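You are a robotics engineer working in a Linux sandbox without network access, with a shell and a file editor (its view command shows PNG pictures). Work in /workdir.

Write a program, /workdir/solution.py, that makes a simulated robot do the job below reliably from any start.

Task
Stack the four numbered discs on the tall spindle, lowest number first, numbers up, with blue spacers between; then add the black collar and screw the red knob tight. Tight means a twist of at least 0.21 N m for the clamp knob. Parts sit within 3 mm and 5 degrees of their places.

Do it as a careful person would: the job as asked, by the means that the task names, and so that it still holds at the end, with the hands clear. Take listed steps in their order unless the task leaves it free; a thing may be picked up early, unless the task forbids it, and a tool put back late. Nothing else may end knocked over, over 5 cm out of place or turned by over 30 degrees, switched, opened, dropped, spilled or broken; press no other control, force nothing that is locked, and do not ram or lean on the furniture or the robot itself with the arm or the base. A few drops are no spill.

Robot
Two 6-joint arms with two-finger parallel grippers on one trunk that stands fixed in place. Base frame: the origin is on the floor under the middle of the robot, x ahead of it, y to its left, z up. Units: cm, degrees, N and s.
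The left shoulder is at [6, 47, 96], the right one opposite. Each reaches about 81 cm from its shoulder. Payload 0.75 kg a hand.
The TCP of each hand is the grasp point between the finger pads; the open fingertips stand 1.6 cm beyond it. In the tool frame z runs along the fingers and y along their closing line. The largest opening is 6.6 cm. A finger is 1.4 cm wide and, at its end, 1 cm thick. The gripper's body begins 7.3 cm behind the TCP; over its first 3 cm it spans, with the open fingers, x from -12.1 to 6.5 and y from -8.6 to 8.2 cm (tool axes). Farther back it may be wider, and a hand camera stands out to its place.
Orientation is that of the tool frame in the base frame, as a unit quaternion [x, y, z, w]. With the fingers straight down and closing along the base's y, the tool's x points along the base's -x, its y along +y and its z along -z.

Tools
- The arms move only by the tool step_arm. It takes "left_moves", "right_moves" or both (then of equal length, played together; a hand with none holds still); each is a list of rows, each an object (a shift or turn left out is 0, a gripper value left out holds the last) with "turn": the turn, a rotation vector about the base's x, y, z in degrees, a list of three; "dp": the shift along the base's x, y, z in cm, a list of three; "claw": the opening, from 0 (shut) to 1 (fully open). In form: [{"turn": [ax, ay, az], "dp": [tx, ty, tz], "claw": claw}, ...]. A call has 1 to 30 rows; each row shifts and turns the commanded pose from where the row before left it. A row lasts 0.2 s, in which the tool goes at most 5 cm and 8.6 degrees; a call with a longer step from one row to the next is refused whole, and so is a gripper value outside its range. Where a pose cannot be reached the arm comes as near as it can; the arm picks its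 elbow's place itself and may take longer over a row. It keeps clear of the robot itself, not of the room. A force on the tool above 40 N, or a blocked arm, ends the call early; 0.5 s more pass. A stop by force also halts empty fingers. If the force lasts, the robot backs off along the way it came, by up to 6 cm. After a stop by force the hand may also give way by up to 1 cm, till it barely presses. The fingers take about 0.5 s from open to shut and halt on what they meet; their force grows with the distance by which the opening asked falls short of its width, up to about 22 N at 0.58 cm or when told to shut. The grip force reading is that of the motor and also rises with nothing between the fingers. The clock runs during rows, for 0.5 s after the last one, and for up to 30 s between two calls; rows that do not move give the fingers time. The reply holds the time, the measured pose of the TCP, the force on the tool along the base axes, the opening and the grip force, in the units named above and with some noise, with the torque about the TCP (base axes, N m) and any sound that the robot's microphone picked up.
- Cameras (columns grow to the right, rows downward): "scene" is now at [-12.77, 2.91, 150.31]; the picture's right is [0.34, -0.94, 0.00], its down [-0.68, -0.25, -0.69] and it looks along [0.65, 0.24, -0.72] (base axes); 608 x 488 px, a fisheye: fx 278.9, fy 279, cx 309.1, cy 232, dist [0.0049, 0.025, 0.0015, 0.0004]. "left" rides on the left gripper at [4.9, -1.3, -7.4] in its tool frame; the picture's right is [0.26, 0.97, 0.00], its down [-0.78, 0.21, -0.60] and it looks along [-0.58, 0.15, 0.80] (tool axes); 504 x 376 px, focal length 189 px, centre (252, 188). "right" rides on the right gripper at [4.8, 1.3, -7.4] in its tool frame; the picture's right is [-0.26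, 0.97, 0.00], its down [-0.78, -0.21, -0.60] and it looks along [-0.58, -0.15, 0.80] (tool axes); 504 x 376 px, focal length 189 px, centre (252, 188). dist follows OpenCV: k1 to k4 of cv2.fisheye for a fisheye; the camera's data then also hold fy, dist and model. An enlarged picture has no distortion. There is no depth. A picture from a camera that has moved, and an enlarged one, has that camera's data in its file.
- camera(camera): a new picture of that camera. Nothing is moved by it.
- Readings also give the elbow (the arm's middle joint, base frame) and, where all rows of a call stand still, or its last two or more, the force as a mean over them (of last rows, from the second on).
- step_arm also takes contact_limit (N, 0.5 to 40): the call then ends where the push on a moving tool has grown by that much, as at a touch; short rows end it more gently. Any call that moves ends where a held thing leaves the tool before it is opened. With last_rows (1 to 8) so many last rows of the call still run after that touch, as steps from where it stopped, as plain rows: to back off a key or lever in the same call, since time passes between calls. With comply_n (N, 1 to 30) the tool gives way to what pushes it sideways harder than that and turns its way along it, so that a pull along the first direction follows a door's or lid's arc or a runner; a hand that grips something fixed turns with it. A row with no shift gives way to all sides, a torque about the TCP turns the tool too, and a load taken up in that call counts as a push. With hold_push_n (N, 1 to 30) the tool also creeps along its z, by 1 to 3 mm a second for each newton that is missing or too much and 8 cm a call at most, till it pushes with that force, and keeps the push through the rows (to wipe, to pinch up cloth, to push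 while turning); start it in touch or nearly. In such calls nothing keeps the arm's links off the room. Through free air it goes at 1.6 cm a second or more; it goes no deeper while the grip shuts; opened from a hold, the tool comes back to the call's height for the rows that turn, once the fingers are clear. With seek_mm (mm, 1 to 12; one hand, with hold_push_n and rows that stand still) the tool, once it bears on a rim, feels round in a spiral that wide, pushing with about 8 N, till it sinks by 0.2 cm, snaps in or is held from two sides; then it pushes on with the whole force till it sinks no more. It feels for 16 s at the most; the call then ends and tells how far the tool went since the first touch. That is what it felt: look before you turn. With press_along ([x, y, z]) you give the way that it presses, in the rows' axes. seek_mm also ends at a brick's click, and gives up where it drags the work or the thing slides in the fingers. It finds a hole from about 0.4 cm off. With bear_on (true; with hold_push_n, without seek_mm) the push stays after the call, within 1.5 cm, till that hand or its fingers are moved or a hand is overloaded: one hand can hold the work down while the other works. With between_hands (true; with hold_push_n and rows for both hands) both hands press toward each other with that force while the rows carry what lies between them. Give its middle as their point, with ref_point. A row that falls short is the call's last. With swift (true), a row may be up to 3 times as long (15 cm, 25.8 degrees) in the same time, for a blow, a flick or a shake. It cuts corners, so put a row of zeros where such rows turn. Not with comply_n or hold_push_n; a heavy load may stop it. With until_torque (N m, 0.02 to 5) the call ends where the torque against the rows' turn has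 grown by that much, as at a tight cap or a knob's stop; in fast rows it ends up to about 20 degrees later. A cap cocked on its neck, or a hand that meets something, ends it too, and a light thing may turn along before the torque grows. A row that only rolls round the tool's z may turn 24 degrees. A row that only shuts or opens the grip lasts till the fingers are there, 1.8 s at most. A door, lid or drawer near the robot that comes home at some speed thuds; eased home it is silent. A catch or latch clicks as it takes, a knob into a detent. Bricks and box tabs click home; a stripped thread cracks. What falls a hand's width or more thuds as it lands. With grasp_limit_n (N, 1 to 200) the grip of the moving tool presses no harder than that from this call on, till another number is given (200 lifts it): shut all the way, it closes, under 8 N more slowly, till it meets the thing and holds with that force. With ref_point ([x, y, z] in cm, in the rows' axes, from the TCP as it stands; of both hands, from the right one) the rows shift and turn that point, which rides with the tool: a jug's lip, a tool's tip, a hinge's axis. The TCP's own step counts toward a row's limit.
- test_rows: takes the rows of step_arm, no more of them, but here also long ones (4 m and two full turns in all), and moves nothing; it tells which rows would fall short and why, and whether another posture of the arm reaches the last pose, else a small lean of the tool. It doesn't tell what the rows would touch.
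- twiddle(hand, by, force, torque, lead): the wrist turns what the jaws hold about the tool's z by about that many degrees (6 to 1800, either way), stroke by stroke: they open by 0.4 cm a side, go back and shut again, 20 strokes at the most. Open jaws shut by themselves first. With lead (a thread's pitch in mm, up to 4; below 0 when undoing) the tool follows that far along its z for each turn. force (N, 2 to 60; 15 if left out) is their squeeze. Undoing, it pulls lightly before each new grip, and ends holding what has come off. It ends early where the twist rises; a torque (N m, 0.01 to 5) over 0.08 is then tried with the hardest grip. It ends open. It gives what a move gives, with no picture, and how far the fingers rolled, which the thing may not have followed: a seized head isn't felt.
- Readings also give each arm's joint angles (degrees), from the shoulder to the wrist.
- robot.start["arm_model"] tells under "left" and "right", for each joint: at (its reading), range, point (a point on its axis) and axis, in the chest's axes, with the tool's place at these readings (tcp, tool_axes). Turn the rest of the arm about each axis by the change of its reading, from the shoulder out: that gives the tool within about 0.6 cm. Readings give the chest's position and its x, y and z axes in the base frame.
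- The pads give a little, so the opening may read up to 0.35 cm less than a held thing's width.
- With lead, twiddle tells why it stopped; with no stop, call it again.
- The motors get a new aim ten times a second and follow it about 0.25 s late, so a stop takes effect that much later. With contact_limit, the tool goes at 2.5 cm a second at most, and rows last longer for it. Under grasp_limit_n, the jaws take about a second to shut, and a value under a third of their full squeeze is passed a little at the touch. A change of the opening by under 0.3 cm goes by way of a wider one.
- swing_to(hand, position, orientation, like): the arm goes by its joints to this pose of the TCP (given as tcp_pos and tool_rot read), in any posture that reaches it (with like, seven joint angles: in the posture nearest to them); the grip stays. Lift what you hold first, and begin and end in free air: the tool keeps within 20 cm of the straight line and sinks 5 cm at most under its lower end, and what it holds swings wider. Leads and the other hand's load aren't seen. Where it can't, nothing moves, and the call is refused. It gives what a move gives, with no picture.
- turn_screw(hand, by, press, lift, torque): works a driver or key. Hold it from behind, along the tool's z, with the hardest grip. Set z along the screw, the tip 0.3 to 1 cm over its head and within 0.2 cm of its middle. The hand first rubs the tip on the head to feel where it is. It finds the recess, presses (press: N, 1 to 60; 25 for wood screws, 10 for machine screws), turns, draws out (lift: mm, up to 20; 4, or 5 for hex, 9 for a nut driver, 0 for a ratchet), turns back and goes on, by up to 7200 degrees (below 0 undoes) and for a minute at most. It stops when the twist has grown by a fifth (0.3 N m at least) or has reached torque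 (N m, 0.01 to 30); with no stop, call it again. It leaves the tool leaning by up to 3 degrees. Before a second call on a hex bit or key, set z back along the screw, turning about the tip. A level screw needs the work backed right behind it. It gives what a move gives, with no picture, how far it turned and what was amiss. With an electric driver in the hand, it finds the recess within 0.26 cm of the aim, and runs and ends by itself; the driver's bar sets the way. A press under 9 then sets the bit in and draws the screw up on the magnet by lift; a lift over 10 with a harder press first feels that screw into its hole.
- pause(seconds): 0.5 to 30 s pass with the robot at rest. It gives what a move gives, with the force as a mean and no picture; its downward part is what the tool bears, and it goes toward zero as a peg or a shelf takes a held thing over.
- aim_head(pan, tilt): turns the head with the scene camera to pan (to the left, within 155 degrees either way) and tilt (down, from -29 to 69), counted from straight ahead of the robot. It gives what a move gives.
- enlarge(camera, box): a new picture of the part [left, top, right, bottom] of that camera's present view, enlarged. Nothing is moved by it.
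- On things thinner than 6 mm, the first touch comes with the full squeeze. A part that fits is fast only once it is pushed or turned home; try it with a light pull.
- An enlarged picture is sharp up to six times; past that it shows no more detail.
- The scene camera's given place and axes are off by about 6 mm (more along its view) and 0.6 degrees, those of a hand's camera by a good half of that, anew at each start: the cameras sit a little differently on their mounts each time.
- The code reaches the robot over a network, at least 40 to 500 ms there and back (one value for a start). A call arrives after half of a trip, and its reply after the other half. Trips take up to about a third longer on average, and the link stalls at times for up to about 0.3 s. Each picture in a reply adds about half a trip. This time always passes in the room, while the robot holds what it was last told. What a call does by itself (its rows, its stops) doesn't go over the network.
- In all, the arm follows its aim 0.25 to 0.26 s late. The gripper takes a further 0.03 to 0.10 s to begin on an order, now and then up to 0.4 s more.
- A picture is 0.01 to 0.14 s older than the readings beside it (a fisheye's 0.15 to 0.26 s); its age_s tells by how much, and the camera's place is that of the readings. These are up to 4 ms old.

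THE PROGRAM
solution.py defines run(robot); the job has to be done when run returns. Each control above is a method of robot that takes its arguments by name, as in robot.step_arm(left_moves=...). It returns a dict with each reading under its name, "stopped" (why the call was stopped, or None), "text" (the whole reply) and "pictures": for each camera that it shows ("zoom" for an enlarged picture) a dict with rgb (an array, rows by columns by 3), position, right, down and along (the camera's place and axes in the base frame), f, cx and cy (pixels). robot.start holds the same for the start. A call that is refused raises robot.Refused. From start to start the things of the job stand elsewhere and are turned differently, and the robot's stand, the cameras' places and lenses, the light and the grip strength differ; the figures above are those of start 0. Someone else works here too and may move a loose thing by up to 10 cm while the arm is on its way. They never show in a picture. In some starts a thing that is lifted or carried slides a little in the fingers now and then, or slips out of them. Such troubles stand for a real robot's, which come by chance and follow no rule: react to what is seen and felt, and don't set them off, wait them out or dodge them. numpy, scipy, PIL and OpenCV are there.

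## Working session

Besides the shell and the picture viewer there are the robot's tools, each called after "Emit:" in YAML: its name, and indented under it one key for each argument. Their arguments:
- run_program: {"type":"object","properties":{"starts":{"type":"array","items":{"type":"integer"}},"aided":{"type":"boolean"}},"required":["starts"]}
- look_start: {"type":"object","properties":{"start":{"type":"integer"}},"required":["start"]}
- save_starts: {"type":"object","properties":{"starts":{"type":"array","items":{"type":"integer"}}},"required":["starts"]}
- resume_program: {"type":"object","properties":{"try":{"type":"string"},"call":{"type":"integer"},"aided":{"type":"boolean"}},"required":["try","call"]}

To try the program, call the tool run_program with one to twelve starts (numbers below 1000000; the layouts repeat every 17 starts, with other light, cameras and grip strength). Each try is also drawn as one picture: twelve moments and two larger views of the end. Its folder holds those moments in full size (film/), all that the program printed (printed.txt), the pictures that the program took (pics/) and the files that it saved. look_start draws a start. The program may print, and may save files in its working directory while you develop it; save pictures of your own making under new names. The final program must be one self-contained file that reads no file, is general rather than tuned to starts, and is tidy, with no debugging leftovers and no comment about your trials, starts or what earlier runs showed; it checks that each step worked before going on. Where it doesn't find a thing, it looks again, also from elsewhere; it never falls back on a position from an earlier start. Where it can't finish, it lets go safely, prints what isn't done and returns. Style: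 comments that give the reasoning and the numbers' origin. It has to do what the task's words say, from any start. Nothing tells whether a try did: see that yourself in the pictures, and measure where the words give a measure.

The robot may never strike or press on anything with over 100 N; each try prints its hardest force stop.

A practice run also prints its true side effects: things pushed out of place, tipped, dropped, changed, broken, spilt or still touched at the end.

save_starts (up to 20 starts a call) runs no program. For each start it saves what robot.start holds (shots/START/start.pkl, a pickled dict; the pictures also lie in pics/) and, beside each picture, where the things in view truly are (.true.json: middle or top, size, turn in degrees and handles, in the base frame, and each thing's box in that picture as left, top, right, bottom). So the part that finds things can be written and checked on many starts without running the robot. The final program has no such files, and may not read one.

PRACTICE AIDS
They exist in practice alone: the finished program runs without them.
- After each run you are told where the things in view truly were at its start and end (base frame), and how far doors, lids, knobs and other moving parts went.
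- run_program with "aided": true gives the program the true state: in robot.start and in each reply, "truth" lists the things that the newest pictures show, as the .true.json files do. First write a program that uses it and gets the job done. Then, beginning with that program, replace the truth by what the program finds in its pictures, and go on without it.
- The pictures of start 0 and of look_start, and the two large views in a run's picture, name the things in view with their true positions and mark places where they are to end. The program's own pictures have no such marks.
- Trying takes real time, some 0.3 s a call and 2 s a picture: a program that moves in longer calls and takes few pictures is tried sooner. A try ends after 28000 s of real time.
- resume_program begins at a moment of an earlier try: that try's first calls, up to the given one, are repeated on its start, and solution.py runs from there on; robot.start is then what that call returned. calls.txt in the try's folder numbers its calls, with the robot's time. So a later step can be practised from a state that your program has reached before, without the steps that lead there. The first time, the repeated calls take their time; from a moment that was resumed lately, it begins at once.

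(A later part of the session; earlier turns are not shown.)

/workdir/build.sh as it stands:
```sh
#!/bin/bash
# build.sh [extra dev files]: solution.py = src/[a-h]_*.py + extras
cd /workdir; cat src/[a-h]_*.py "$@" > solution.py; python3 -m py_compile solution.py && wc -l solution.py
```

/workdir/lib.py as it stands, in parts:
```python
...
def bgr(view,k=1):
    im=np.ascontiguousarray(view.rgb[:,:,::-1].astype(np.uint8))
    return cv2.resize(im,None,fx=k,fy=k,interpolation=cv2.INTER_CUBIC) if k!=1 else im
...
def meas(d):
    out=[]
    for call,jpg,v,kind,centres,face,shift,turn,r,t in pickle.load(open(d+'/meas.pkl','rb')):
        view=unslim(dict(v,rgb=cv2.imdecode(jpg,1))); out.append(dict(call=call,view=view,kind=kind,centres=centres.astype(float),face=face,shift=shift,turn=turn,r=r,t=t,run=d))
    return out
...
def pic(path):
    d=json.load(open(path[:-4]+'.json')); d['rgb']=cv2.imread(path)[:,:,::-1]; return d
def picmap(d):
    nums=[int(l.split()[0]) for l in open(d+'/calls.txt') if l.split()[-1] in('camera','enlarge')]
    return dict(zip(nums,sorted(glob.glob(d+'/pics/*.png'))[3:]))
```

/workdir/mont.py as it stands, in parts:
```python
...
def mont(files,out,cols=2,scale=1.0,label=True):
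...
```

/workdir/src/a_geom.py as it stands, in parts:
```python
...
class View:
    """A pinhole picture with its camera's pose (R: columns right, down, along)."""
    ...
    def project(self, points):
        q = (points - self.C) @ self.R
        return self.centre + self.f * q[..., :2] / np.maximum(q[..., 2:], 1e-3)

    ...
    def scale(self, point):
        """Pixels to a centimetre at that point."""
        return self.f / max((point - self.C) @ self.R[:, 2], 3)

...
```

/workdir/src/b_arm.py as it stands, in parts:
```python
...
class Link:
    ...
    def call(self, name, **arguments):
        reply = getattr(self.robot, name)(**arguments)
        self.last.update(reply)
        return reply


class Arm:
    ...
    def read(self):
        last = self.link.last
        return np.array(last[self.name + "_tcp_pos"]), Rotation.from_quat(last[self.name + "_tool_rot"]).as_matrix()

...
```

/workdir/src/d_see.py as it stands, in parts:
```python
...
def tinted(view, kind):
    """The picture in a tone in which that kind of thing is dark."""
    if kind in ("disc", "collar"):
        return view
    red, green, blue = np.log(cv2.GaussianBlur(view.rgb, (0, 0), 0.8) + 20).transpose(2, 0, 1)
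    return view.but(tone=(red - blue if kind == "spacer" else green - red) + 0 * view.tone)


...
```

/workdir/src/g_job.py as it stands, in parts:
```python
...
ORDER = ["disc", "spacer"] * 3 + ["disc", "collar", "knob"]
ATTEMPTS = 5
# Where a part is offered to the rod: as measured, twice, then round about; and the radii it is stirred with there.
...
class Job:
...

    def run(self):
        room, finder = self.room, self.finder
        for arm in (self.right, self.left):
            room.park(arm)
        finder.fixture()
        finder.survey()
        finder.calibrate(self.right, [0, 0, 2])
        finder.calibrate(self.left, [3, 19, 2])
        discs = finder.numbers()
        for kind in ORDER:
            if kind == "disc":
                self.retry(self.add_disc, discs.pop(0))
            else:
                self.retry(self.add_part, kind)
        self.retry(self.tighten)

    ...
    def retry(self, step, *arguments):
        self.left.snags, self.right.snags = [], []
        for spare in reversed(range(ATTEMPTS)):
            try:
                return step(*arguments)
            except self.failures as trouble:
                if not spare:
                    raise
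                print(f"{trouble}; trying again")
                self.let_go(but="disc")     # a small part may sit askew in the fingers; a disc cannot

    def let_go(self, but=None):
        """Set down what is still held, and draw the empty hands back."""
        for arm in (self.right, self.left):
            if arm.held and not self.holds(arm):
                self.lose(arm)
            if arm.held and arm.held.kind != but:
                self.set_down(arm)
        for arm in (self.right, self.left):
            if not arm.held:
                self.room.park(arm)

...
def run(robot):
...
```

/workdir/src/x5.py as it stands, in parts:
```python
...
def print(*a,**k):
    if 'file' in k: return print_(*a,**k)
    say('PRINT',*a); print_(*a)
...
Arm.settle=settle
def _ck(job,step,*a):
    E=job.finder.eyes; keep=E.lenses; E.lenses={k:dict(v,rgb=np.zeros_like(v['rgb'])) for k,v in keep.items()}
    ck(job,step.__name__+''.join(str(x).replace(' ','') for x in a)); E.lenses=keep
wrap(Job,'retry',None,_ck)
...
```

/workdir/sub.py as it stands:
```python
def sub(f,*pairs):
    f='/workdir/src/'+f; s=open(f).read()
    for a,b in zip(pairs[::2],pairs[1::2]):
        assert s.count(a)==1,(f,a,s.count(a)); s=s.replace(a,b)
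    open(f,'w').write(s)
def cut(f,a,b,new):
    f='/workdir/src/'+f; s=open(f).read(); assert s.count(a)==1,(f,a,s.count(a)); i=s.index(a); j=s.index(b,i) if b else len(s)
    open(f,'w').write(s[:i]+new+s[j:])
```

Emit:
run_program:
  starts: [130,131,132,133,134,135,136,137,138,139,140,141]

```text
start 130: the program ran to its end; ended at 813 s after 504 calls; force stops 0; side effects: none; picture: runs/032_start130/film.png
truly, at the start (base frame, cm): numbered disc middle [41.8, -6.7, 85.8], turned -90.0 degrees; spacer middle [28.5, -29.5, 80.9], turned -90.0 degrees; numbered disc middle [29.8, 6.8, 85.8], turned -90.0 degrees; spacer middle [28.5, -35.7, 80.9], turned -90.0 degrees; numbered disc middle [29.8, -6.7, 85.8], turned -90.0 degrees; spacer middle [27.1, -46.8, 80.9], turned -175.0 degrees; numbered disc middle [41.8, 6.8, 85.8], turned -90.0 degrees; clamp collar middle [41.6, -41.4, 80.6], turned 54.0 degrees; clamp knob middle [25.0, -20.8, 81.0], turned 73.0 degrees
truly, at the end (base frame, cm): numbered disc middle [32.8, -20.6, 85.8], turned -135.0 degrees; numbered disc middle [32.9, -20.5, 88.2], turned -117.0 degrees; spacer middle [32.8, -20.5, 89.4], turned -71.0 degrees; numbered disc middle [32.8, -20.6, 90.6], turned -139.0 degrees; spacer middle [32.8, -20.5, 91.8], turned -147.0 degrees; numbered disc middle [32.8, -20.5, 93.0], turned -100.0 degrees; clamp collar middle [32.8, -20.5, 93.9], turned 93.0 degrees; clamp knob middle [32.8, -20.5, 95.5], turned -9.0 degrees
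truly, parts that move: enter key slides from 0 (shut) to 1 (open) mm: -0 at the start, -0 to -0 on the way, -0 at the end
the spacer is no longer where it was seen; trying again
The discs are stacked and the knob is tight.

start 131: the program ran to its end; ended at 768 s after 485 calls; force stops 0; side effects: none; picture: runs/032_start131/film.png
truly, at the start (base frame, cm): numbered disc middle [41.8, -6.7, 85.8], turned -90.0 degrees; spacer middle [28.5, -29.5, 80.9], turned -90.0 degrees; numbered disc middle [29.8, 6.8, 85.8], turned -90.0 degrees; spacer middle [28.5, -35.7, 80.9], turned -90.0 degrees; numbered disc middle [29.8, -6.7, 85.8], turned -90.0 degrees; spacer middle [26.7, -43.5, 80.9], turned -91.0 degrees; numbered disc middle [41.8, 6.8, 85.8], turned -90.0 degrees; clamp collar middle [44.9, -36.5, 80.6], turned -24.0 degrees; clamp knob middle [36.5, -46.0, 81.0], turned -125.0 degrees
truly, at the end (base frame, cm): numbered disc middle [32.8, -20.6, 85.8], turned -168.0 degrees; numbered disc middle [32.8, -20.6, 88.2], turned -148.0 degrees; spacer middle [32.8, -20.5, 89.4], turned -71.0 degrees; numbered disc middle [32.8, -20.5, 90.6], turned -169.0 degrees; spacer middle [32.7, -20.5, 91.8], turned -58.0 degrees; numbered disc middle [32.8, -20.6, 93.0], turned -104.0 degrees; clamp collar middle [32.8, -20.5, 93.9], turned 5.0 degrees; clamp knob middle [32.8, -20.5, 95.5], turned 164.0 degrees
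truly, parts that move: enter key slides from 0 (shut) to 1 (open) mm: -0 at the start, -0 to -0 on the way, -0 at the end
the spacer is no longer where it was seen; trying again
The discs are stacked and the knob is tight.

start 132: the program ran to its end; ended at 606 s after 492 calls; force stops 0; side effects: none; picture: runs/032_start132/film.png
truly, at the start (base frame, cm): numbered disc middle [56.8, 3.3, 85.8], turned -90.0 degrees; spacer middle [43.5, -19.5, 80.9], turned -90.0 degrees; numbered disc middle [44.8, 16.8, 85.8], turned -90.0 degrees; spacer middle [43.5, -25.7, 80.9], turned -90.0 degrees; numbered disc middle [44.8, 3.3, 85.8], turned -90.0 degrees; spacer middle [45.4, -33.8, 80.9], turned 146.0 degrees; numbered disc middle [56.8, 16.8, 85.8], turned -90.0 degrees; clamp collar middle [53.7, -19.1, 80.6], turned -74.0 degrees; clamp knob middle [52.6, -35.6, 81.0], turned -35.0 degrees
truly, at the end (base frame, cm): numbered disc middle [47.8, -10.6, 85.8], turned -114.0 degrees; numbered disc middle [47.8, -10.6, 88.2], turned -58.0 degrees; numbered disc middle [47.8, -10.5, 90.6], turned -89.0 degrees; numbered disc middle [47.8, -10.5, 93.0], turned -104.0 degrees; clamp collar middle [47.8, -10.6, 93.9], turned -84.0 degrees; clamp knob middle [48.9, -11.0, 95.6], turned -59.0 degrees
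truly, parts that move: enter key slides from 0 (shut) to 1 (open) mm: -0 at the start, -0 to -0 on the way, -0 at the end; green button slides from 0 (shut) to 4 (open) mm: -0 at the start, -0 to -0 on the way, -0 at the end; red button slides from 0 (shut) to 4 (open) mm: -0 at the start, -0 to -0 on the way, -0 at the end
the knob is no longer where it was seen; trying again
the knob does not lie on the stack; trying again
no knob is to be seen; trying again
no knob is to be seen; trying again
Stopping, as no knob is to be seen. Not done: put a knob on, screw the knob tight.

start 133: the program ran to its end; ended at 801 s after 518 calls; force stops 0; side effects: none; picture: runs/032_start133/film.png
truly, at the start (base frame, cm): numbered disc middle [41.8, 8.3, 85.8], turned -90.0 degrees; spacer middle [28.7, -15.6, 80.9], turned -92.0 degrees; numbered disc middle [29.8, 21.8, 85.8], turned -90.0 degrees; spacer middle [28.5, -20.7, 80.9], turned -90.0 degrees; numbered disc middle [29.8, 8.3, 85.8], turned -90.0 degrees; spacer middle [28.4, -34.1, 80.9], turned 133.0 degrees; numbered disc middle [41.8, 21.8, 85.8], turned -90.0 degrees; clamp collar middle [36.1, -30.7, 80.6], turned 117.0 degrees; clamp knob middle [40.7, -6.8, 81.0], turned 32.0 degrees
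truly, at the end (base frame, cm): numbered disc middle [32.8, -5.5, 85.8], turned -90.0 degrees; spacer middle [32.9, -5.5, 87.0], turned -91.0 degrees; numbered disc middle [32.8, -5.6, 88.2], turned -40.0 degrees; spacer middle [32.8, -5.5, 89.4], turned -81.0 degrees; numbered disc middle [32.8, -5.6, 90.6], turned -110.0 degrees; spacer middle [32.8, -5.5, 91.8], turned 163.0 degrees; numbered disc middle [32.8, -5.6, 93.0], turned -40.0 degrees; clamp collar middle [32.8, -5.5, 93.9], turned 146.0 degrees; clamp knob middle [32.8, -5.5, 95.5], turned -68.0 degrees
truly, parts that move: red button slides from 0 (shut) to 4 (open) mm: -0 at the start, -0 to -0 on the way, -0 at the end; enter key slides from 0 (shut) to 1 (open) mm: -0 at the start, -0 to -0 on the way, -0 at the end
The discs are stacked and the knob is tight.

start 134: the program ran to its end; ended at 830 s after 512 calls; force stops 0; side effects: none; picture: runs/032_start134/film.png
truly, at the start (base frame, cm): numbered disc middle [46.8, 3.3, 85.8], turned -90.0 degrees; spacer middle [33.5, -19.5, 80.9], turned -90.0 degrees; numbered disc middle [34.8, 16.8, 85.8], turned -90.0 degrees; spacer middle [33.5, -25.7, 80.9], turned -90.0 degrees; numbered disc middle [34.8, 3.3, 85.8], turned -90.0 degrees; spacer middle [31.4, -41.4, 80.9], turned -88.0 degrees; numbered disc middle [46.8, 16.8, 85.8], turned -90.0 degrees; clamp collar middle [57.4, -9.3, 80.6], turned -77.0 degrees; clamp knob middle [43.0, 1.0, 81.0], turned 62.0 degrees
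truly, at the end (base frame, cm): numbered disc middle [37.8, -10.6, 85.8], turned -92.0 degrees; numbered disc middle [37.9, -10.5, 88.2], turned -39.0 degrees; spacer middle [37.9, -10.5, 89.4], turned -81.0 degrees; numbered disc middle [37.8, -10.6, 90.6], turned -125.0 degrees; spacer middle [37.7, -10.5, 91.8], turned -49.0 degrees; numbered disc middle [37.7, -10.5, 93.0], turned -40.0 degrees; clamp collar middle [37.8, -10.5, 93.9], turned -68.0 degrees; clamp knob middle [37.8, -10.5, 95.5], turned 40.0 degrees
truly, parts that move: enter key slides from 0 (shut) to 1 (open) mm: -0 at the start, -0 to -0 on the way, -0 at the end; laptop lid turns from 0 (shut) to 130 (open) degrees: 106 at the start, 106 to 106 on the way, 106 at the end
The discs are stacked and the knob is tight.

start 135: the program ran to its end; ended at 773 s after 525 calls; force stops 0; side effects: none; picture: runs/032_start135/film.png
truly, at the start (base frame, cm): numbered disc middle [46.8, -1.7, 85.8], turned -90.0 degrees; spacer middle [33.5, -24.5, 80.9], turned -90.0 degrees; numbered disc middle [34.8, 11.8, 85.8], turned -90.0 degrees; spacer middle [33.3, -35.0, 80.9], turned 96.0 degrees; numbered disc middle [34.8, -1.7, 85.8], turned -90.0 degrees; spacer middle [34.6, -46.8, 80.9], turned 105.0 degrees; numbered disc middle [46.8, 11.8, 85.8], turned -90.0 degrees; clamp collar middle [40.3, 1.3, 80.6], turned 135.0 degrees; clamp knob middle [43.6, -39.4, 81.0], turned 86.0 degrees
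truly, at the end (base frame, cm): numbered disc middle [37.8, -15.5, 85.8], turned -109.0 degrees; numbered disc middle [37.8, -15.5, 88.2], turned -29.0 degrees; spacer middle [37.8, -15.5, 89.4], turned 115.0 degrees; numbered disc middle [37.8, -15.6, 90.6], turned -134.0 degrees; spacer middle [37.8, -15.5, 91.8], turned 161.0 degrees; numbered disc middle [37.8, -15.6, 93.0], turned -80.0 degrees; clamp collar middle [37.8, -15.5, 93.9], turned 124.0 degrees; clamp knob middle [37.8, -15.5, 95.5], turned 69.0 degrees
truly, parts that move: enter key slides from 0 (shut) to 1 (open) mm: -0 at the start, -0 to -0 on the way, -0 at the end
the left arm stopped in row 8 (left hand): the held thing left the tool; the commanded pose is now the measured one; trying again
the disc 22 has slid in the fingers; trying again
the spacer is no longer where it was seen; trying again
The discs are stacked and the knob is tight.

start 136: the program ran to its end; ended at 948 s after 566 calls; force stops 0; side effects: none; picture: runs/032_start136/film.png
truly, at the start (base frame, cm): numbered disc middle [51.8, 13.3, 85.8], turned -90.0 degrees; spacer middle [49.9, -6.2, 80.9], turned -114.0 degrees; numbered disc middle [39.8, 26.8, 85.8], turned -90.0 degrees; spacer middle [50.5, -12.6, 80.9], turned 120.0 degrees; numbered disc middle [39.8, 13.3, 85.8], turned -90.0 degrees; spacer middle [40.4, -24.7, 80.9], turned 47.0 degrees; numbered disc middle [51.8, 26.8, 85.8], turned -90.0 degrees; clamp knob middle [50.2, -23.0, 81.0], turned 146.0 degrees
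truly, at the end (base frame, cm): numbered disc middle [42.8, -0.6, 85.8], turned -91.0 degrees; spacer middle [42.8, -0.5, 87.0], turned -124.0 degrees; numbered disc middle [42.8, -0.6, 88.2], turned -70.0 degrees; spacer middle [42.8, -0.5, 89.4], turned 100.0 degrees; numbered disc middle [42.8, -0.5, 90.6], turned -59.0 degrees; spacer middle [42.8, -0.5, 91.8], turned 17.0 degrees; numbered disc middle [42.8, -0.5, 93.0], turned -59.0 degrees; clamp collar middle [42.8, -0.5, 93.9], turned -89.0 degrees; clamp knob middle [42.8, -0.5, 95.5], turned -10.0 degrees
truly, parts that move: enter key slides from 0 (shut) to 1 (open) mm: -0 at the start, -0 to -0 on the way, -0 at the end
The discs are stacked and the knob is tight.

start 137: the program ran to its end; ended at 744 s after 457 calls; force stops 0; side effects: none; picture: runs/032_start137/film.png
truly, at the start (base frame, cm): numbered disc middle [41.8, -6.7, 85.8], turned -90.0 degrees; spacer middle [32.7, -30.6, 80.9], turned 106.0 degrees; numbered disc middle [29.8, 6.8, 85.8], turned -90.0 degrees; spacer middle [28.5, -35.7, 80.9], turned -90.0 degrees; numbered disc middle [29.8, -6.7, 85.8], turned -90.0 degrees; spacer middle [28.5, -41.9, 80.9], turned -90.0 degrees; numbered disc middle [41.8, 6.8, 85.8], turned -90.0 degrees; clamp collar middle [42.7, -41.7, 80.6], turned -171.0 degrees; clamp knob middle [39.4, -33.3, 81.0], turned -138.0 degrees
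truly, at the end (base frame, cm): numbered disc middle [32.8, -20.5, 85.8], turned 180.0 degrees; spacer middle [32.8, -20.4, 87.0], turned 136.0 degrees; numbered disc middle [32.8, -20.6, 88.2], turned -158.0 degrees; spacer middle [32.8, -20.4, 89.4], turned -73.0 degrees; numbered disc middle [32.9, -20.5, 90.6], turned -178.0 degrees; spacer middle [32.8, -20.5, 91.8], turned -63.0 degrees; numbered disc middle [32.8, -20.5, 93.0], turned -111.0 degrees; clamp collar middle [32.8, -20.6, 93.9], turned -133.0 degrees; clamp knob middle [32.8, -20.5, 95.5], turned 147.0 degrees
truly, parts that move: enter key slides from 0 (shut) to 1 (open) mm: -0 at the start, -0 to -0 on the way, -0 at the end
The discs are stacked and the knob is tight.

start 138: the program ran to its end; ended at 430 s after 332 calls; force stops 0; side effects: none; picture: runs/032_start138/film.png
truly, at the start (base frame, cm): numbered disc middle [41.8, 3.3, 85.8], turned -90.0 degrees; spacer middle [28.7, -17.2, 80.9], turned 99.0 degrees; numbered disc middle [29.8, 16.8, 85.8], turned -90.0 degrees; spacer middle [28.5, -25.7, 80.9], turned -90.0 degrees; numbered disc middle [29.8, 3.3, 85.8], turned -90.0 degrees; spacer middle [28.5, -31.9, 80.9], turned -90.0 degrees; numbered disc middle [41.8, 16.8, 85.8], turned -90.0 degrees; clamp collar middle [36.7, 3.2, 80.6], turned 45.0 degrees; clamp knob middle [34.0, -34.4, 81.0], turned 152.0 degrees
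truly, at the end (base frame, cm): numbered disc middle [32.8, -10.5, 85.8], turned -90.0 degrees; spacer middle [32.8, -10.5, 91.8], turned 110.0 degrees; numbered disc middle [32.8, -10.5, 88.2], turned -28.0 degrees; spacer middle [32.9, -10.5, 87.0], turned -92.0 degrees; numbered disc middle [32.9, -10.5, 90.6], turned -111.0 degrees; spacer middle [32.8, -10.5, 89.4], turned -69.0 degrees; numbered disc middle [41.8, 16.8, 85.8], turned -90.0 degrees; clamp collar middle [36.7, 3.2, 80.6], turned 45.0 degrees; clamp knob middle [34.0, -34.4, 81.0], turned 152.0 degrees
truly, parts that move: enter key slides from 0 (shut) to 1 (open) mm: -0 at the start, -0 to -0 on the way, -0 at the end
the disc 23 has slid nearly out of the fingers; trying again
the disc 24 has slipped out of the fingers; trying again
Stopping, as the right arm stopped (right hand): the held thing left the tool; the commanded pose is now the measured one. Not done: put a disc on, put a collar on, put a knob on, screw the knob tight.

start 139: the program ran to its end; ended at 851 s after 518 calls; force stops 0; side effects: none; picture: runs/032_start139/film.png
truly, at the start (base frame, cm): numbered disc middle [51.8, -1.7, 85.8], turned -90.0 degrees; spacer middle [38.5, -24.5, 80.9], turned -90.0 degrees; numbered disc middle [39.8, 11.8, 85.8], turned -90.0 degrees; spacer middle [37.4, -34.6, 80.9], turned -178.0 degrees; numbered disc middle [39.8, -1.7, 85.8], turned -90.0 degrees; spacer middle [37.3, -45.3, 80.9], turned -31.0 degrees; numbered disc middle [51.8, 11.8, 85.8], turned -90.0 degrees; clamp collar middle [53.4, -29.3, 80.6], turned 59.0 degrees; clamp knob middle [37.7, -12.7, 81.0], turned 172.0 degrees
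truly, at the end (base frame, cm): numbered disc middle [42.8, -15.6, 85.8], turned -129.0 degrees; spacer middle [42.8, -15.5, 87.0], turned -110.0 degrees; numbered disc middle [42.8, -15.5, 88.2], turned -59.0 degrees; spacer middle [42.8, -15.5, 89.4], turned -163.0 degrees; numbered disc middle [42.8, -15.5, 90.6], turned -154.0 degrees; spacer middle [42.8, -15.5, 91.8], turned 8.0 degrees; numbered disc middle [42.7, -15.5, 93.0], turned -86.0 degrees; clamp collar middle [42.8, -15.5, 93.9], turned 78.0 degrees; clamp knob middle [42.8, -15.5, 95.5], turned 18.0 degrees
truly, parts that move: enter key slides from 0 (shut) to 1 (open) mm: -0 at the start, -0 to -0 on the way, -0 at the end
the spacer is no longer where it was seen; trying again
The discs are stacked and the knob is tight.

start 140: the program ran to its end; ended at 780 s after 497 calls; force stops 0; side effects: none; picture: runs/032_start140/film.png
truly, at the start (base frame, cm): numbered disc middle [51.8, -6.7, 85.8], turned -90.0 degrees; spacer middle [38.6, -31.0, 80.9], turned -90.0 degrees; numbered disc middle [39.8, 6.8, 85.8], turned -90.0 degrees; spacer middle [38.5, -35.7, 80.9], turned -90.0 degrees; numbered disc middle [39.8, -6.7, 85.8], turned -90.0 degrees; spacer middle [38.5, -41.9, 80.9], turned -90.0 degrees; numbered disc middle [51.8, 6.8, 85.8], turned -90.0 degrees; clamp collar middle [49.6, -18.0, 80.6], turned 120.0 degrees; clamp knob middle [45.3, -33.1, 81.0], turned 26.0 degrees
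truly, at the end (base frame, cm): numbered disc middle [42.8, -20.5, 85.8], turned -119.0 degrees; numbered disc middle [42.8, -20.5, 88.2], turned -131.0 degrees; spacer middle [42.8, -20.5, 89.4], turned -70.0 degrees; numbered disc middle [42.8, -20.6, 90.6], turned 161.0 degrees; spacer middle [42.8, -20.5, 91.8], turned -61.0 degrees; numbered disc middle [42.8, -20.6, 93.0], turned -87.0 degrees; clamp collar middle [42.8, -20.5, 93.9], turned 110.0 degrees; clamp knob middle [42.8, -20.5, 95.5], turned -127.0 degrees
truly, parts that move: enter key slides from 0 (shut) to 1 (open) mm: -0 at the start, -0 to -0 on the way, -0 at the end
The discs are stacked and the knob is tight.

start 141: the program ran to its end; ended at 997 s after 517 calls; force stops 0; side effects: none; picture: runs/032_start141/film.png
truly, at the start (base frame, cm): numbered disc middle [56.8, -1.7, 85.8], turned -90.0 degrees; spacer middle [43.5, -24.5, 80.9], turned -90.0 degrees; numbered disc middle [44.8, 11.8, 85.8], turned -90.0 degrees; spacer middle [43.5, -30.7, 80.9], turned -90.0 degrees; numbered disc middle [44.8, -1.7, 85.8], turned -90.0 degrees; spacer middle [43.5, -36.9, 80.9], turned -90.0 degrees; numbered disc middle [56.8, 11.8, 85.8], turned -90.0 degrees; clamp collar middle [60.4, -25.2, 80.6], turned -88.0 degrees; clamp knob middle [58.7, -33.4, 81.0], turned 175.0 degrees
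truly, at the end (base frame, cm): numbered disc middle [47.8, -15.6, 85.8], turned -127.0 degrees; numbered disc middle [47.8, -15.6, 88.2], turned -63.0 degrees; numbered disc middle [47.7, -15.5, 90.6], turned -145.0 degrees; spacer middle [47.8, -15.6, 91.8], turned 159.0 degrees; numbered disc middle [47.8, -15.5, 93.0], turned -106.0 degrees; clamp collar middle [47.8, -15.5, 93.9], turned -79.0 degrees; clamp knob middle [47.8, -15.5, 95.5], turned 132.0 degrees
truly, parts that move: enter key slides from 0 (shut) to 1 (open) mm: -0 at the start, -0 to -0 on the way, -0 at the end
the collar is no longer where it was seen; trying again
The discs are stacked and the knob is tight.
```

```bash
cd /workdir; cat runs/032_start138/printed.txt; tail -75 runs/032_start138/calls.txt | awk '{printf "%s %s %s | ", $1,$2,$NF} END{print ""}'; echo; cat runs/032_start132/printed.txt; sed -n '365,450p' runs/032_start132/calls.txt | awk '{printf "%s %s %s | ", $1,$2,$NF} END{print ""}'; head -3 runs/032_start132/calls.txt; cat v4.py mont.py
```

```text
the disc 23 has slid nearly out of the fingers; trying again
the disc 24 has slipped out of the fingers; trying again
Stopping, as the right arm stopped (right hand): the held thing left the tool; the commanded pose is now the measured one. Not done: put a disc on, put a collar on, put a knob on, screw the knob tight.
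258 341.6 enlarge | 259 343.0 step_arm | 260 343.8 step_arm | 261 344.6 step_arm | 262 345.4 step_arm | 263 346.1 step_arm | 264 347.1 step_arm | 265 347.9 step_arm | 266 348.7 step_arm | 267 349.6 step_arm | 268 350.4 step_arm | 269 351.2 step_arm | 270 352.0 step_arm | 271 352.8 step_arm | 272 353.5 step_arm | 273 355.6 step_arm | 274 358.9 step_arm | 275 360.5 step_arm | 276 362.3 step_arm | 277 365.0 swing_to | 278 365.0 enlarge | 279 365.3 enlarge | 280 365.5 enlarge | 281 366.8 enlarge | 282 368.0 enlarge | 283 370.4 step_arm | 284 372.1 swing_to | 285 372.1 enlarge | 286 373.8 step_arm | 287 373.9 enlarge | 288 375.4 step_arm | 289 376.2 step_arm | 290 376.2 enlarge | 291 377.5 step_arm | 292 379.8 step_arm | 293 381.4 swing_to | 294 382.8 swing_to | 295 384.0 step_arm | 296 384.1 enlarge | 297 385.0 step_arm | 298 385.8 step_arm | 299 386.6 step_arm | 300 387.4 step_arm | 301 388.3 step_arm | 302 389.1 step_arm | 303 389.9 step_arm | 304 390.7 step_arm | 305 391.5 step_arm | 306 392.3 step_arm | 307 393.0 step_arm | 308 396.4 step_arm | 309 397.2 step_arm | 310 398.0 step_arm | 311 398.8 step_arm | 312 400.8 step_arm | 313 401.9 step_arm | 314 404.1 step_arm | 315 406.2 swing_to | 316 406.3 enlarge | 317 406.5 enlarge | 318 407.8 enlarge | 319 409.0 enlarge | 320 409.9 enlarge | 321 413.9 step_arm | 322 416.6 swing_to | 323 418.6 step_arm | 324 419.4 step_arm | 325 420.2 step_arm | 326 421.0 step_arm | 327 421.9 step_arm | 328 423.1 step_arm | 329 425.1 step_arm | 330 426.2 swing_to | 331 427.1 swing_to | 332 429.8 swing_to | 

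the knob is no longer where it was seen; trying again
the knob does not lie on the stack; trying again
no knob is to be seen; trying again
no knob is to be seen; trying again
Stopping, as no knob is to be seen. Not done: put a knob on, screw the knob tight.
365 455.8 step_arm | 366 456.6 step_arm | 367 457.3 step_arm | 368 458.1 step_arm | 369 458.8 step_arm | 370 459.7 step_arm | 371 460.7 step_arm | 372 461.9 step_arm | 373 463.6 step_arm | 374 466.1 swing_to | 375 466.2 enlarge | 376 466.5 enlarge | 377 466.7 enlarge | 378 468.3 enlarge | 379 469.8 enlarge | 380 473.9 step_arm | 381 476.5 swing_to | 382 476.6 enlarge | 383 478.4 step_arm | 384 478.4 enlarge | 385 480.1 step_arm | 386 482.7 swing_to | 387 483.0 enlarge | 388 483.1 enlarge | 389 484.5 enlarge | 390 485.8 enlarge | 391 489.0 step_arm | 392 491.4 swing_to | 393 491.5 enlarge | 394 493.7 step_arm | 395 493.7 enlarge | 396 495.4 step_arm | 397 495.5 enlarge | 398 497.2 step_arm | 399 499.4 step_arm | 400 501.2 swing_to | 401 503.1 swing_to | 402 504.1 step_arm | 403 504.1 enlarge | 404 505.5 step_arm | 405 506.3 step_arm | 406 507.1 step_arm | 407 508.0 step_arm | 408 508.8 step_arm | 409 509.6 step_arm | 410 510.4 step_arm | 411 511.1 step_arm | 412 514.5 step_arm | 413 515.3 step_arm | 414 516.1 step_arm | 415 516.8 step_arm | 416 517.6 step_arm | 417 518.4 step_arm | 418 519.2 step_arm | 419 519.9 step_arm | 420 521.1 step_arm | 421 522.4 step_arm | 422 523.4 step_arm | 423 524.6 step_arm | 424 526.0 step_arm | 425 528.8 swing_to | 426 528.9 enlarge | 427 529.0 enlarge | 428 529.2 enlarge | 429 530.8 enlarge | 430 532.6 enlarge | 431 536.4 swing_to | 432 536.4 camera | 433 537.7 swing_to | 434 537.8 camera | 435 540.4 swing_to | 436 542.7 swing_to | 437 542.7 camera | 438 544.1 swing_to | 439 544.2 camera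 | 440 546.2 swing_to | 441 546.3 camera | 442 548.2 swing_to | 443 548.3 camera | 444 550.5 swing_to | 445 550.6 camera | 446 552.4 swing_to | 447 552.4 camera | 448 554.9 swing_to | 449 554.9 enlarge | 450 555.1 enlarge | 
1 2.0 s swing_to
2 4.2 s swing_to
3 5.4 s aim_head
exec(open('lib.py').read())
M=[m for m in meas(sys.argv[1]) if m['kind']==sys.argv[2] and m['call']>=int(sys.argv[3])][:int(sys.argv[4])]
ims=[]
for m in M:
    print(m['call'],m['centres'].mean(0),m['t'] and m['t']['centre'],m['r'] and m['r'][0])
    im=bgr(m['view']); 
    for P,_,_ in outline(m['view'],m['kind'],m['centres'].mean(0),m['face'],90): dots(im,m['view'],P,(0,0,255))
    if m['r']:
        for P,_,_ in outline(m['view'],m['kind'],*m['r'],120): dots(im,m['view'],P,(0,255,0))
    ims.append(im)
mont(ims,'pics/m.png',2)
import sys,cv2,numpy as np
def mont(files,out,cols=2,scale=1.0,label=True):
    ims=[]
    for f in files:
        im=cv2.imread(f) if isinstance(f,str) else f.copy()
        if scale!=1: im=cv2.resize(im,None,fx=scale,fy=scale,interpolation=cv2.INTER_CUBIC if scale>1 else cv2.INTER_AREA)
        if label and isinstance(f,str): cv2.putText(im,'/'.join(f.split('/')[-3::2])[:-4],(4,14),0,0.45,(0,255,255),1)
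        ims.append(im)
    h=max(i.shape[0] for i in ims); w=max(i.shape[1] for i in ims)
    rows=(len(ims)+cols-1)//cols
    M=np.zeros((rows*h,cols*w,3),np.uint8)
    for k,im in enumerate(ims):
        M[k//cols*h:k//cols*h+im.shape[0],k%cols*w:k%cols*w+im.shape[1]]=im
    cv2.imwrite(out,M)
if __name__=='__main__':
    mont(sys.argv[3:],'pics/m.png',int(sys.argv[1]),float(sys.argv[2]))
```

```bash
cd /workdir && wc -l t3.out; grep -c '!!' t3.out; grep '!!' t3.out | cut -c1-520
```

```text
60 t3.out
0
```

```bash
cd /workdir && cat > v5.py <<'EOF'
# v5.py RUNDIR call... : montage of the program's pictures
exec(open('lib.py').read())
pm=picmap(sys.argv[1]); ims=[]
for c in sys.argv[2:]:
    im=cv2.imread(pm[int(c)]); im=cv2.resize(im,(400,400*im.shape[0]//im.shape[1]),interpolation=cv2.INTER_AREA); ims.append(cv2.putText(im,c,(4,16),0,.6,(0,255,255),2))
mont(ims,'pics/m.png',3)
EOF
python3 v5.py runs/032_start132 384 393 395 397 403 426
```

```text
(no output)
```

View /workdir/pics/m.png

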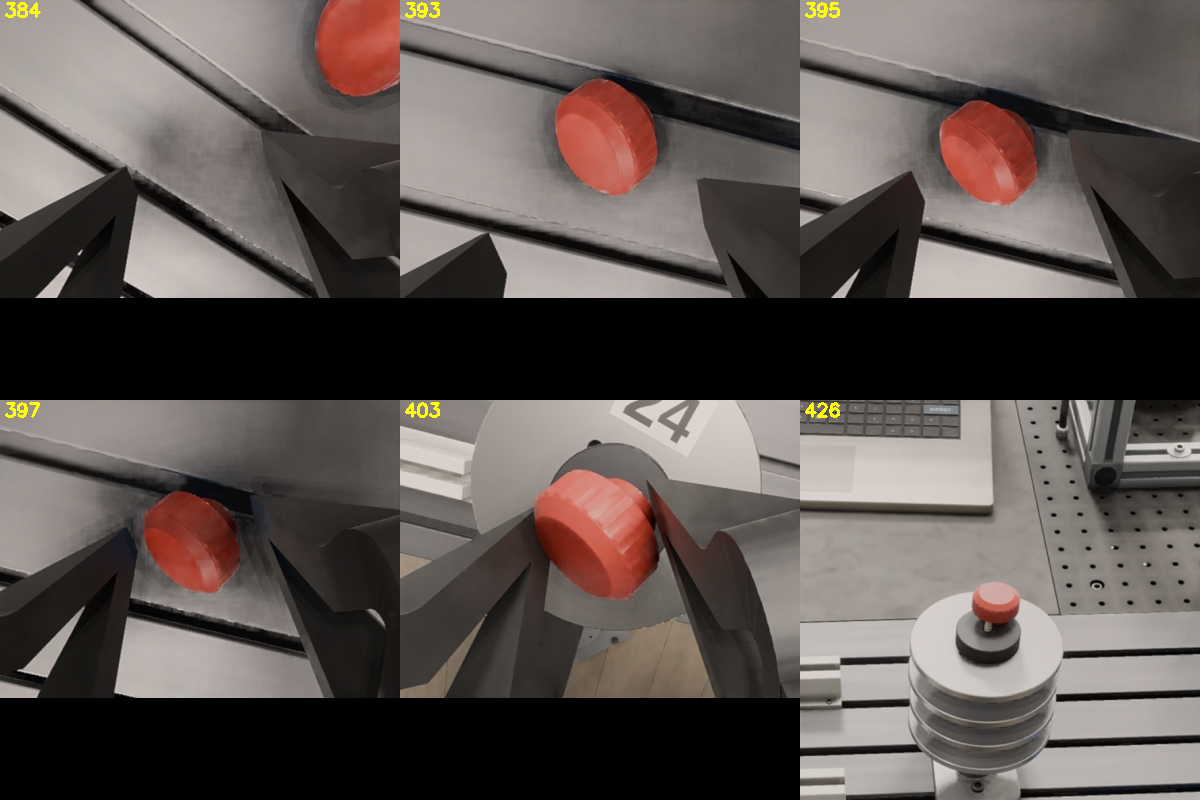

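```bash
cd /workdir && cat > v6.py <<'EOF'
exec(open('lib.py').read())
M=[m for m in meas('runs/031_start115') if m['kind']=='knob'][:4]
ims=[cv2.resize(bgr(m['view']),(400,298),interpolation=cv2.INTER_AREA) for m in M]
pm=picmap('runs/032_start132')
ims+=[cv2.resize(cv2.imread(pm[c]),(400,298),interpolation=cv2.INTER_AREA) for c in(382,403)]
mont(ims,'pics/m.png',3)
EOF
python3 v6.py; grep -A22 "plan right knob" runs/031_start115/log.txt | cut -c1-170
```

```text
540/375 plan right knob 15 1.29 10.245 [ 16.85  44.62  55.29  -4.81  95.14 -26.75]
554/378   measure knob [ 0.99 56.    1.  ] [ 52.7  -35.63  81.09] vs guess [-0.21 -0.16  0.04] err [ 0.1  -0.03  0.09]
556/380   measure knob [ 1. 45.  1.] [ 52.69 -35.66  81.09] vs guess [ 0.01 -0.01 -0.  ] err [ 0.09 -0.06  0.09]
558/382   measure knob [ 0.99 53.    1.  ] [ 52.69 -35.67  81.06] vs guess [ 0.02  0.01 -0.03] err [ 0.09 -0.07  0.06]
559/383 closed right knob 3.08 [-0.01  0.    0.89]
561/384 rod right knob (np.float64(1.9126036972957707), array([  41.08,   31.83,   55.52,   -1.14,   80.27, -162.8 ]))
566/388   measure knob [ 0.96 53.    1.  ] [ 48.1  -10.49  97.78] vs guess [0.16 0.07 0.05] err [ 0.2  -0.09 -0.02]
566/388 in_hand True [0.16 0.01 0.89] [ 0.26  0.   -0.97] 3.08
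570/392 cross right knob [-0.07 -0.09  0.26]
571/393 step right knob 0.05 [0.2  0.16 0.34]
572/394 step right knob -0.1 [0.14 0.21 0.01]
573/395 step right knob -0.25 [0.11 0.17 0.02]
573/396 step right knob -0.4 [-0.01 -0.02 -0.43]
574/397 step right knob -0.55 [-0.03 -0.03 -0.43]
575/398 step right knob -0.7 [-0.01 -0.01 -0.43]
576/399 step right knob -0.85 [-0.01 -0.   -0.42]
579/402 caught right knob 0.033 [-0.02 -0.02 -0.01]
585/406   measure knob [ 0.85 41.    1.  ] [ 48.03 -10.44  96.09] vs guess [0.03 0.06 0.12] err [0.23 0.06 0.09]
585/406 seated None knob 0.092
585/406 stroke right knob 22 [ 34.38  41.45  45.87  17.08  90.49 -71.03] [ 44.61  38.31  51.43 -10.68  85.2   65.82]
596/411 closed right knob 3.02 [ 0.06 -0.    0.87]
598/412 STOPPED step_arm stopped in row 5 (right hand): the torque grew by the amount asked; the commanded pose is  ([0.08, -0.08, -0.13], [-14.0, -8.9, -7.4])
600/414 twist right knob 0.15 True 23.983 0.0
```

View /workdir/pics/m.png

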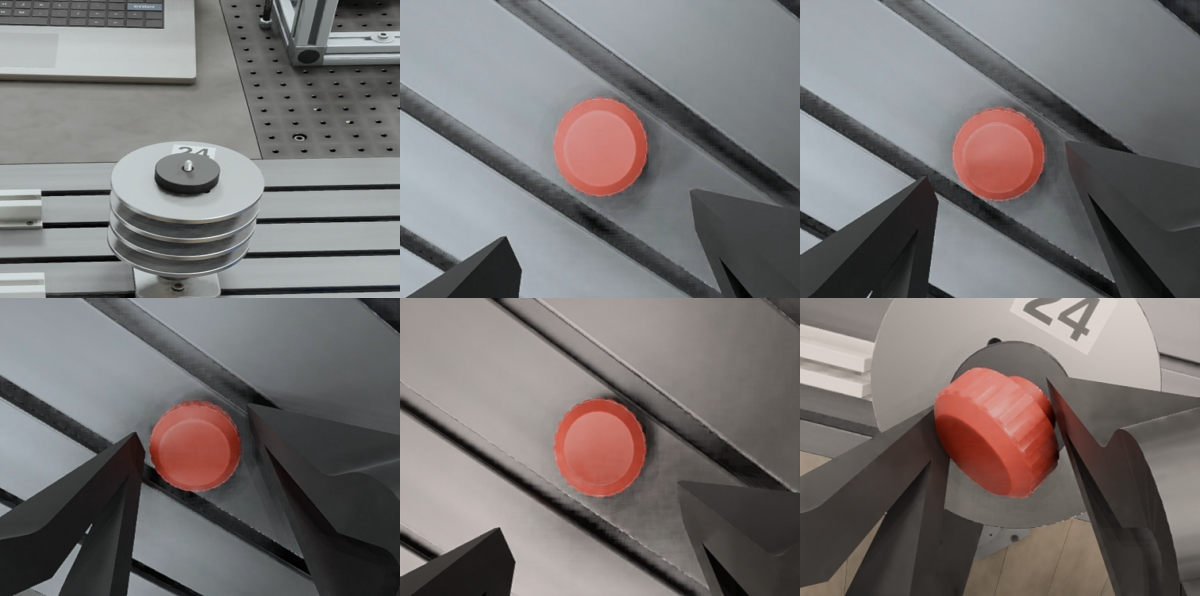

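```bash
cd /workdir && cat > e.py <<'EOF'
from sub import *
cut('g_job.py','''    def run(self):
''','''        for kind in ORDER:''','''    def run(self):
        finder = self.finder
        for step in (self.let_go, finder.fixture, finder.survey):
            self.retry(step)
        self.retry(finder.calibrate, self.right, [0, 0, 2])
        self.retry(finder.calibrate, self.left, [3, 19, 2])
        discs = self.retry(finder.numbers)
''')
cut('g_job.py','''        for spare in reversed(range(ATTEMPTS)):''','''    def let_go(''','''        for attempt in range(1, ATTEMPTS + 1):
            try:
                if attempt > 1:
                    self.let_go(but="disc")     # a small part may sit askew in the fingers; a disc cannot
                return step(*arguments)
            except self.failures as trouble:
                if attempt == ATTEMPTS:
                    raise
                print(f"{trouble}; trying again")

''')
sub('g_job.py','ATTEMPTS = 5','ATTEMPTS = 6')
sub('x5.py','''def _ck(job,step,*a):
''','''def _ck(job,step,*a):
    if not step.__name__.startswith(('add','tigh')): return
''')
EOF
python3 e.py && ./build.sh src/x0.py src/x5.py; python3 - <<'EOF'
exec(open('/workdir/lib.py').read())
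pm=picmap('/workdir/runs/032_start132'); ims=[]
for c in (377,388):
    v=View(pic(pm[c])); uv=v.project(np.array([55.,-35,81])); h=int(v.scale(np.array([55.,-35,81]))*9)
    ims.append(cv2.resize(cv2.getRectSubPix(bgr(v),(2*h,2*h),tuple(uv)),(400,400),interpolation=cv2.INTER_CUBIC))
ims.append(cv2.imread(pm[384])); mont(ims,'/workdir/pics/m.png',3)
EOF
```

```text
1779 solution.py
```

View /workdir/pics/m.png

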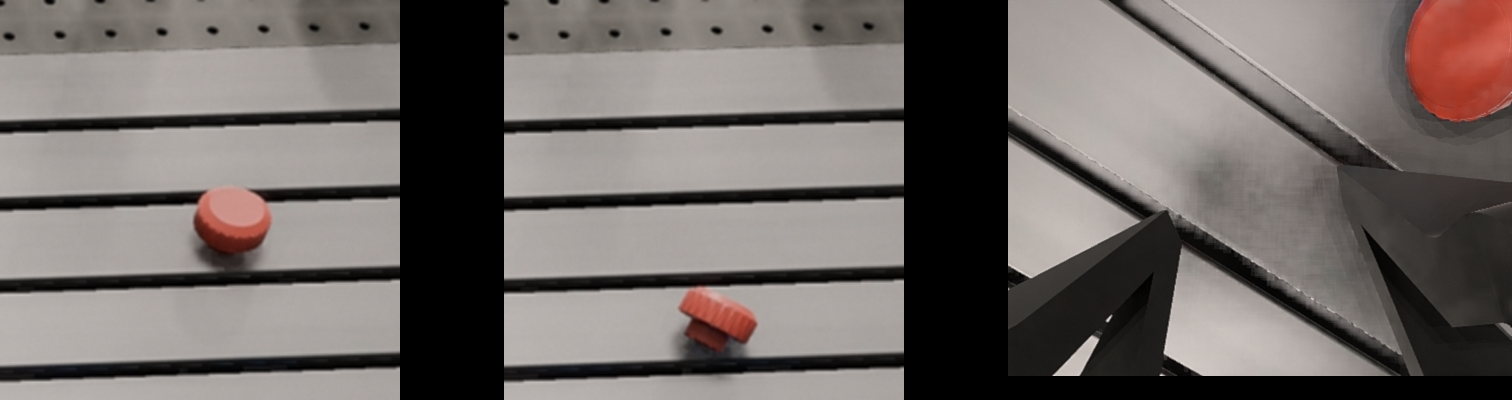

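Emit:
run_program:
  starts: [132,138]
  aided: true

```text
start 132: the program ran to its end; ended at 895 s after 579 calls; force stops 0; side effects: none; picture: runs/033_start132/film.png
truly, at the start (base frame, cm): numbered disc middle [56.8, 3.3, 85.8], turned -90.0 degrees; spacer middle [43.5, -19.5, 80.9], turned -90.0 degrees; numbered disc middle [44.8, 16.8, 85.8], turned -90.0 degrees; spacer middle [43.5, -25.7, 80.9], turned -90.0 degrees; numbered disc middle [44.8, 3.3, 85.8], turned -90.0 degrees; spacer middle [45.4, -33.8, 80.9], turned 146.0 degrees; numbered disc middle [56.8, 16.8, 85.8], turned -90.0 degrees; clamp collar middle [53.7, -19.1, 80.6], turned -74.0 degrees; clamp knob middle [52.6, -35.6, 81.0], turned -35.0 degrees
truly, at the end (base frame, cm): numbered disc middle [47.8, -10.5, 85.8], turned -90.0 degrees; spacer middle [47.8, -10.5, 87.0], turned -110.0 degrees; numbered disc middle [47.8, -10.6, 88.2], turned -58.0 degrees; spacer middle [47.8, -10.5, 89.4], turned -151.0 degrees; numbered disc middle [47.8, -10.6, 90.6], turned -90.0 degrees; spacer middle [47.8, -10.5, 91.8], turned 36.0 degrees; numbered disc middle [47.8, -10.6, 93.0], turned -104.0 degrees; clamp collar middle [47.8, -10.5, 93.9], turned -20.0 degrees; clamp knob middle [47.8, -10.5, 95.5], turned 47.0 degrees
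truly, parts that move: enter key slides from 0 (shut) to 1 (open) mm: -0 at the start, -0 to -0 on the way, -0 at the end
The discs are stacked and the knob is tight.

start 138: the program ran to its end; ended at 887 s after 522 calls; force stops 0; side effects: none; picture: runs/033_start138/film.png
truly, at the start (base frame, cm): numbered disc middle [41.8, 3.3, 85.8], turned -90.0 degrees; spacer middle [28.7, -17.2, 80.9], turned 99.0 degrees; numbered disc middle [29.8, 16.8, 85.8], turned -90.0 degrees; spacer middle [28.5, -25.7, 80.9], turned -90.0 degrees; numbered disc middle [29.8, 3.3, 85.8], turned -90.0 degrees; spacer middle [28.5, -31.9, 80.9], turned -90.0 degrees; numbered disc middle [41.8, 16.8, 85.8], turned -90.0 degrees; clamp collar middle [36.7, 3.2, 80.6], turned 45.0 degrees; clamp knob middle [34.0, -34.4, 81.0], turned 152.0 degrees
truly, at the end (base frame, cm): numbered disc middle [32.8, -10.5, 85.8], turned -92.0 degrees; spacer middle [32.8, -10.5, 91.8], turned 81.0 degrees; numbered disc middle [32.8, -10.5, 88.2], turned -26.0 degrees; spacer middle [32.8, -10.5, 87.0], turned -91.0 degrees; numbered disc middle [32.9, -10.5, 90.6], turned -119.0 degrees; spacer middle [32.8, -10.5, 89.4], turned -74.0 degrees; numbered disc middle [32.8, -10.5, 93.0], turned -166.0 degrees; clamp collar middle [32.8, -10.5, 93.9], turned 46.0 degrees; clamp knob middle [32.8, -10.5, 95.5], turned 140.0 degrees
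truly, parts that move: enter key slides from 0 (shut) to 1 (open) mm: -0 at the start, -0 to -0 on the way, -0 at the end
The discs are stacked and the knob is tight.
```

```bash
cd /workdir && grep -h "no longer" runs/02[3-9]_*/printed.txt runs/03[1-2]_*/printed.txt | sort | uniq -c; ls -d runs/02[34679]_* runs/03[12]_* | wc -l; grep -h -B1 "in_hand" runs/02[679]_*/log.txt runs/031_*/log.txt | grep "measure knob" | sed 's/.*knob \[ *\([^]]*\)\].*/\1/' | awk '{print $2}' | sort -n | tr '\n' ' '; python3 - <<'EOF'
exec(open('/workdir/lib.py').read())
pm=picmap('/workdir/runs/032_start132'); ims=[]
for c in (388,397,403):
    v=View(pic(pm[c])); t=tinted(v,'knob').tone; m=(t<-.35).astype(np.uint8)
    n,lab,st,cen=cv2.connectedComponentsWithStats(m); k=1+st[1:,4].argmax(); h=int(st[k,2]*.7)
    print(c,st[k],np.percentile(t[lab==k],[1,10,50,90]).round(2),np.percentile(t[lab!=k],[.1,1,50]).round(2))
    ims.append(cv2.resize(cv2.getRectSubPix(bgr(v),(2*h,2*h),tuple(cen[k])),(420,420),interpolation=cv2.INTER_CUBIC))
mont(ims,'/workdir/pics/m.png',3)
EOF
```

```text
      2 Not done: the collar is no longer where it was seen. On the spindle: disc 21, spacer, disc 22, spacer, disc 23, spacer, disc 24.
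     11 the collar is no longer where it was seen; trying again
      6 the knob is no longer where it was seen; trying again
     15 the spacer is no longer where it was seen; trying again
84
38. 38. 41. 41. 42. 42. 43. 43. 43. 43. 43. 44. 44. 44. 44. 45. 45. 45. 46. 46. 46. 46. 46. 46. 46. 46. 46. 46. 47. 47. 47. 47. 47. 48. 48. 48. 48. 49. 49. 49. 49. 49. 49. 49. 49. 49. 50. 51. 51. 51. 51. 51. 51. 51. 52. 52. 52. 52. 52. 53. 53. 53. 54. 54. 56. 56. 57. 58. 58. 388 [153 359  44  36 967] [-0.81 -0.75 -0.63 -0.45] [-0.32 -0.1  -0.03]
397 [  181   114   122   130 11779] [-0.98 -0.88 -0.76 -0.57] [-0.28 -0.14 -0.04]
403 [  169    88   194   164 19827] [-0.98 -0.93 -0.65 -0.4 ] [-0.35 -0.28 -0.04]
```

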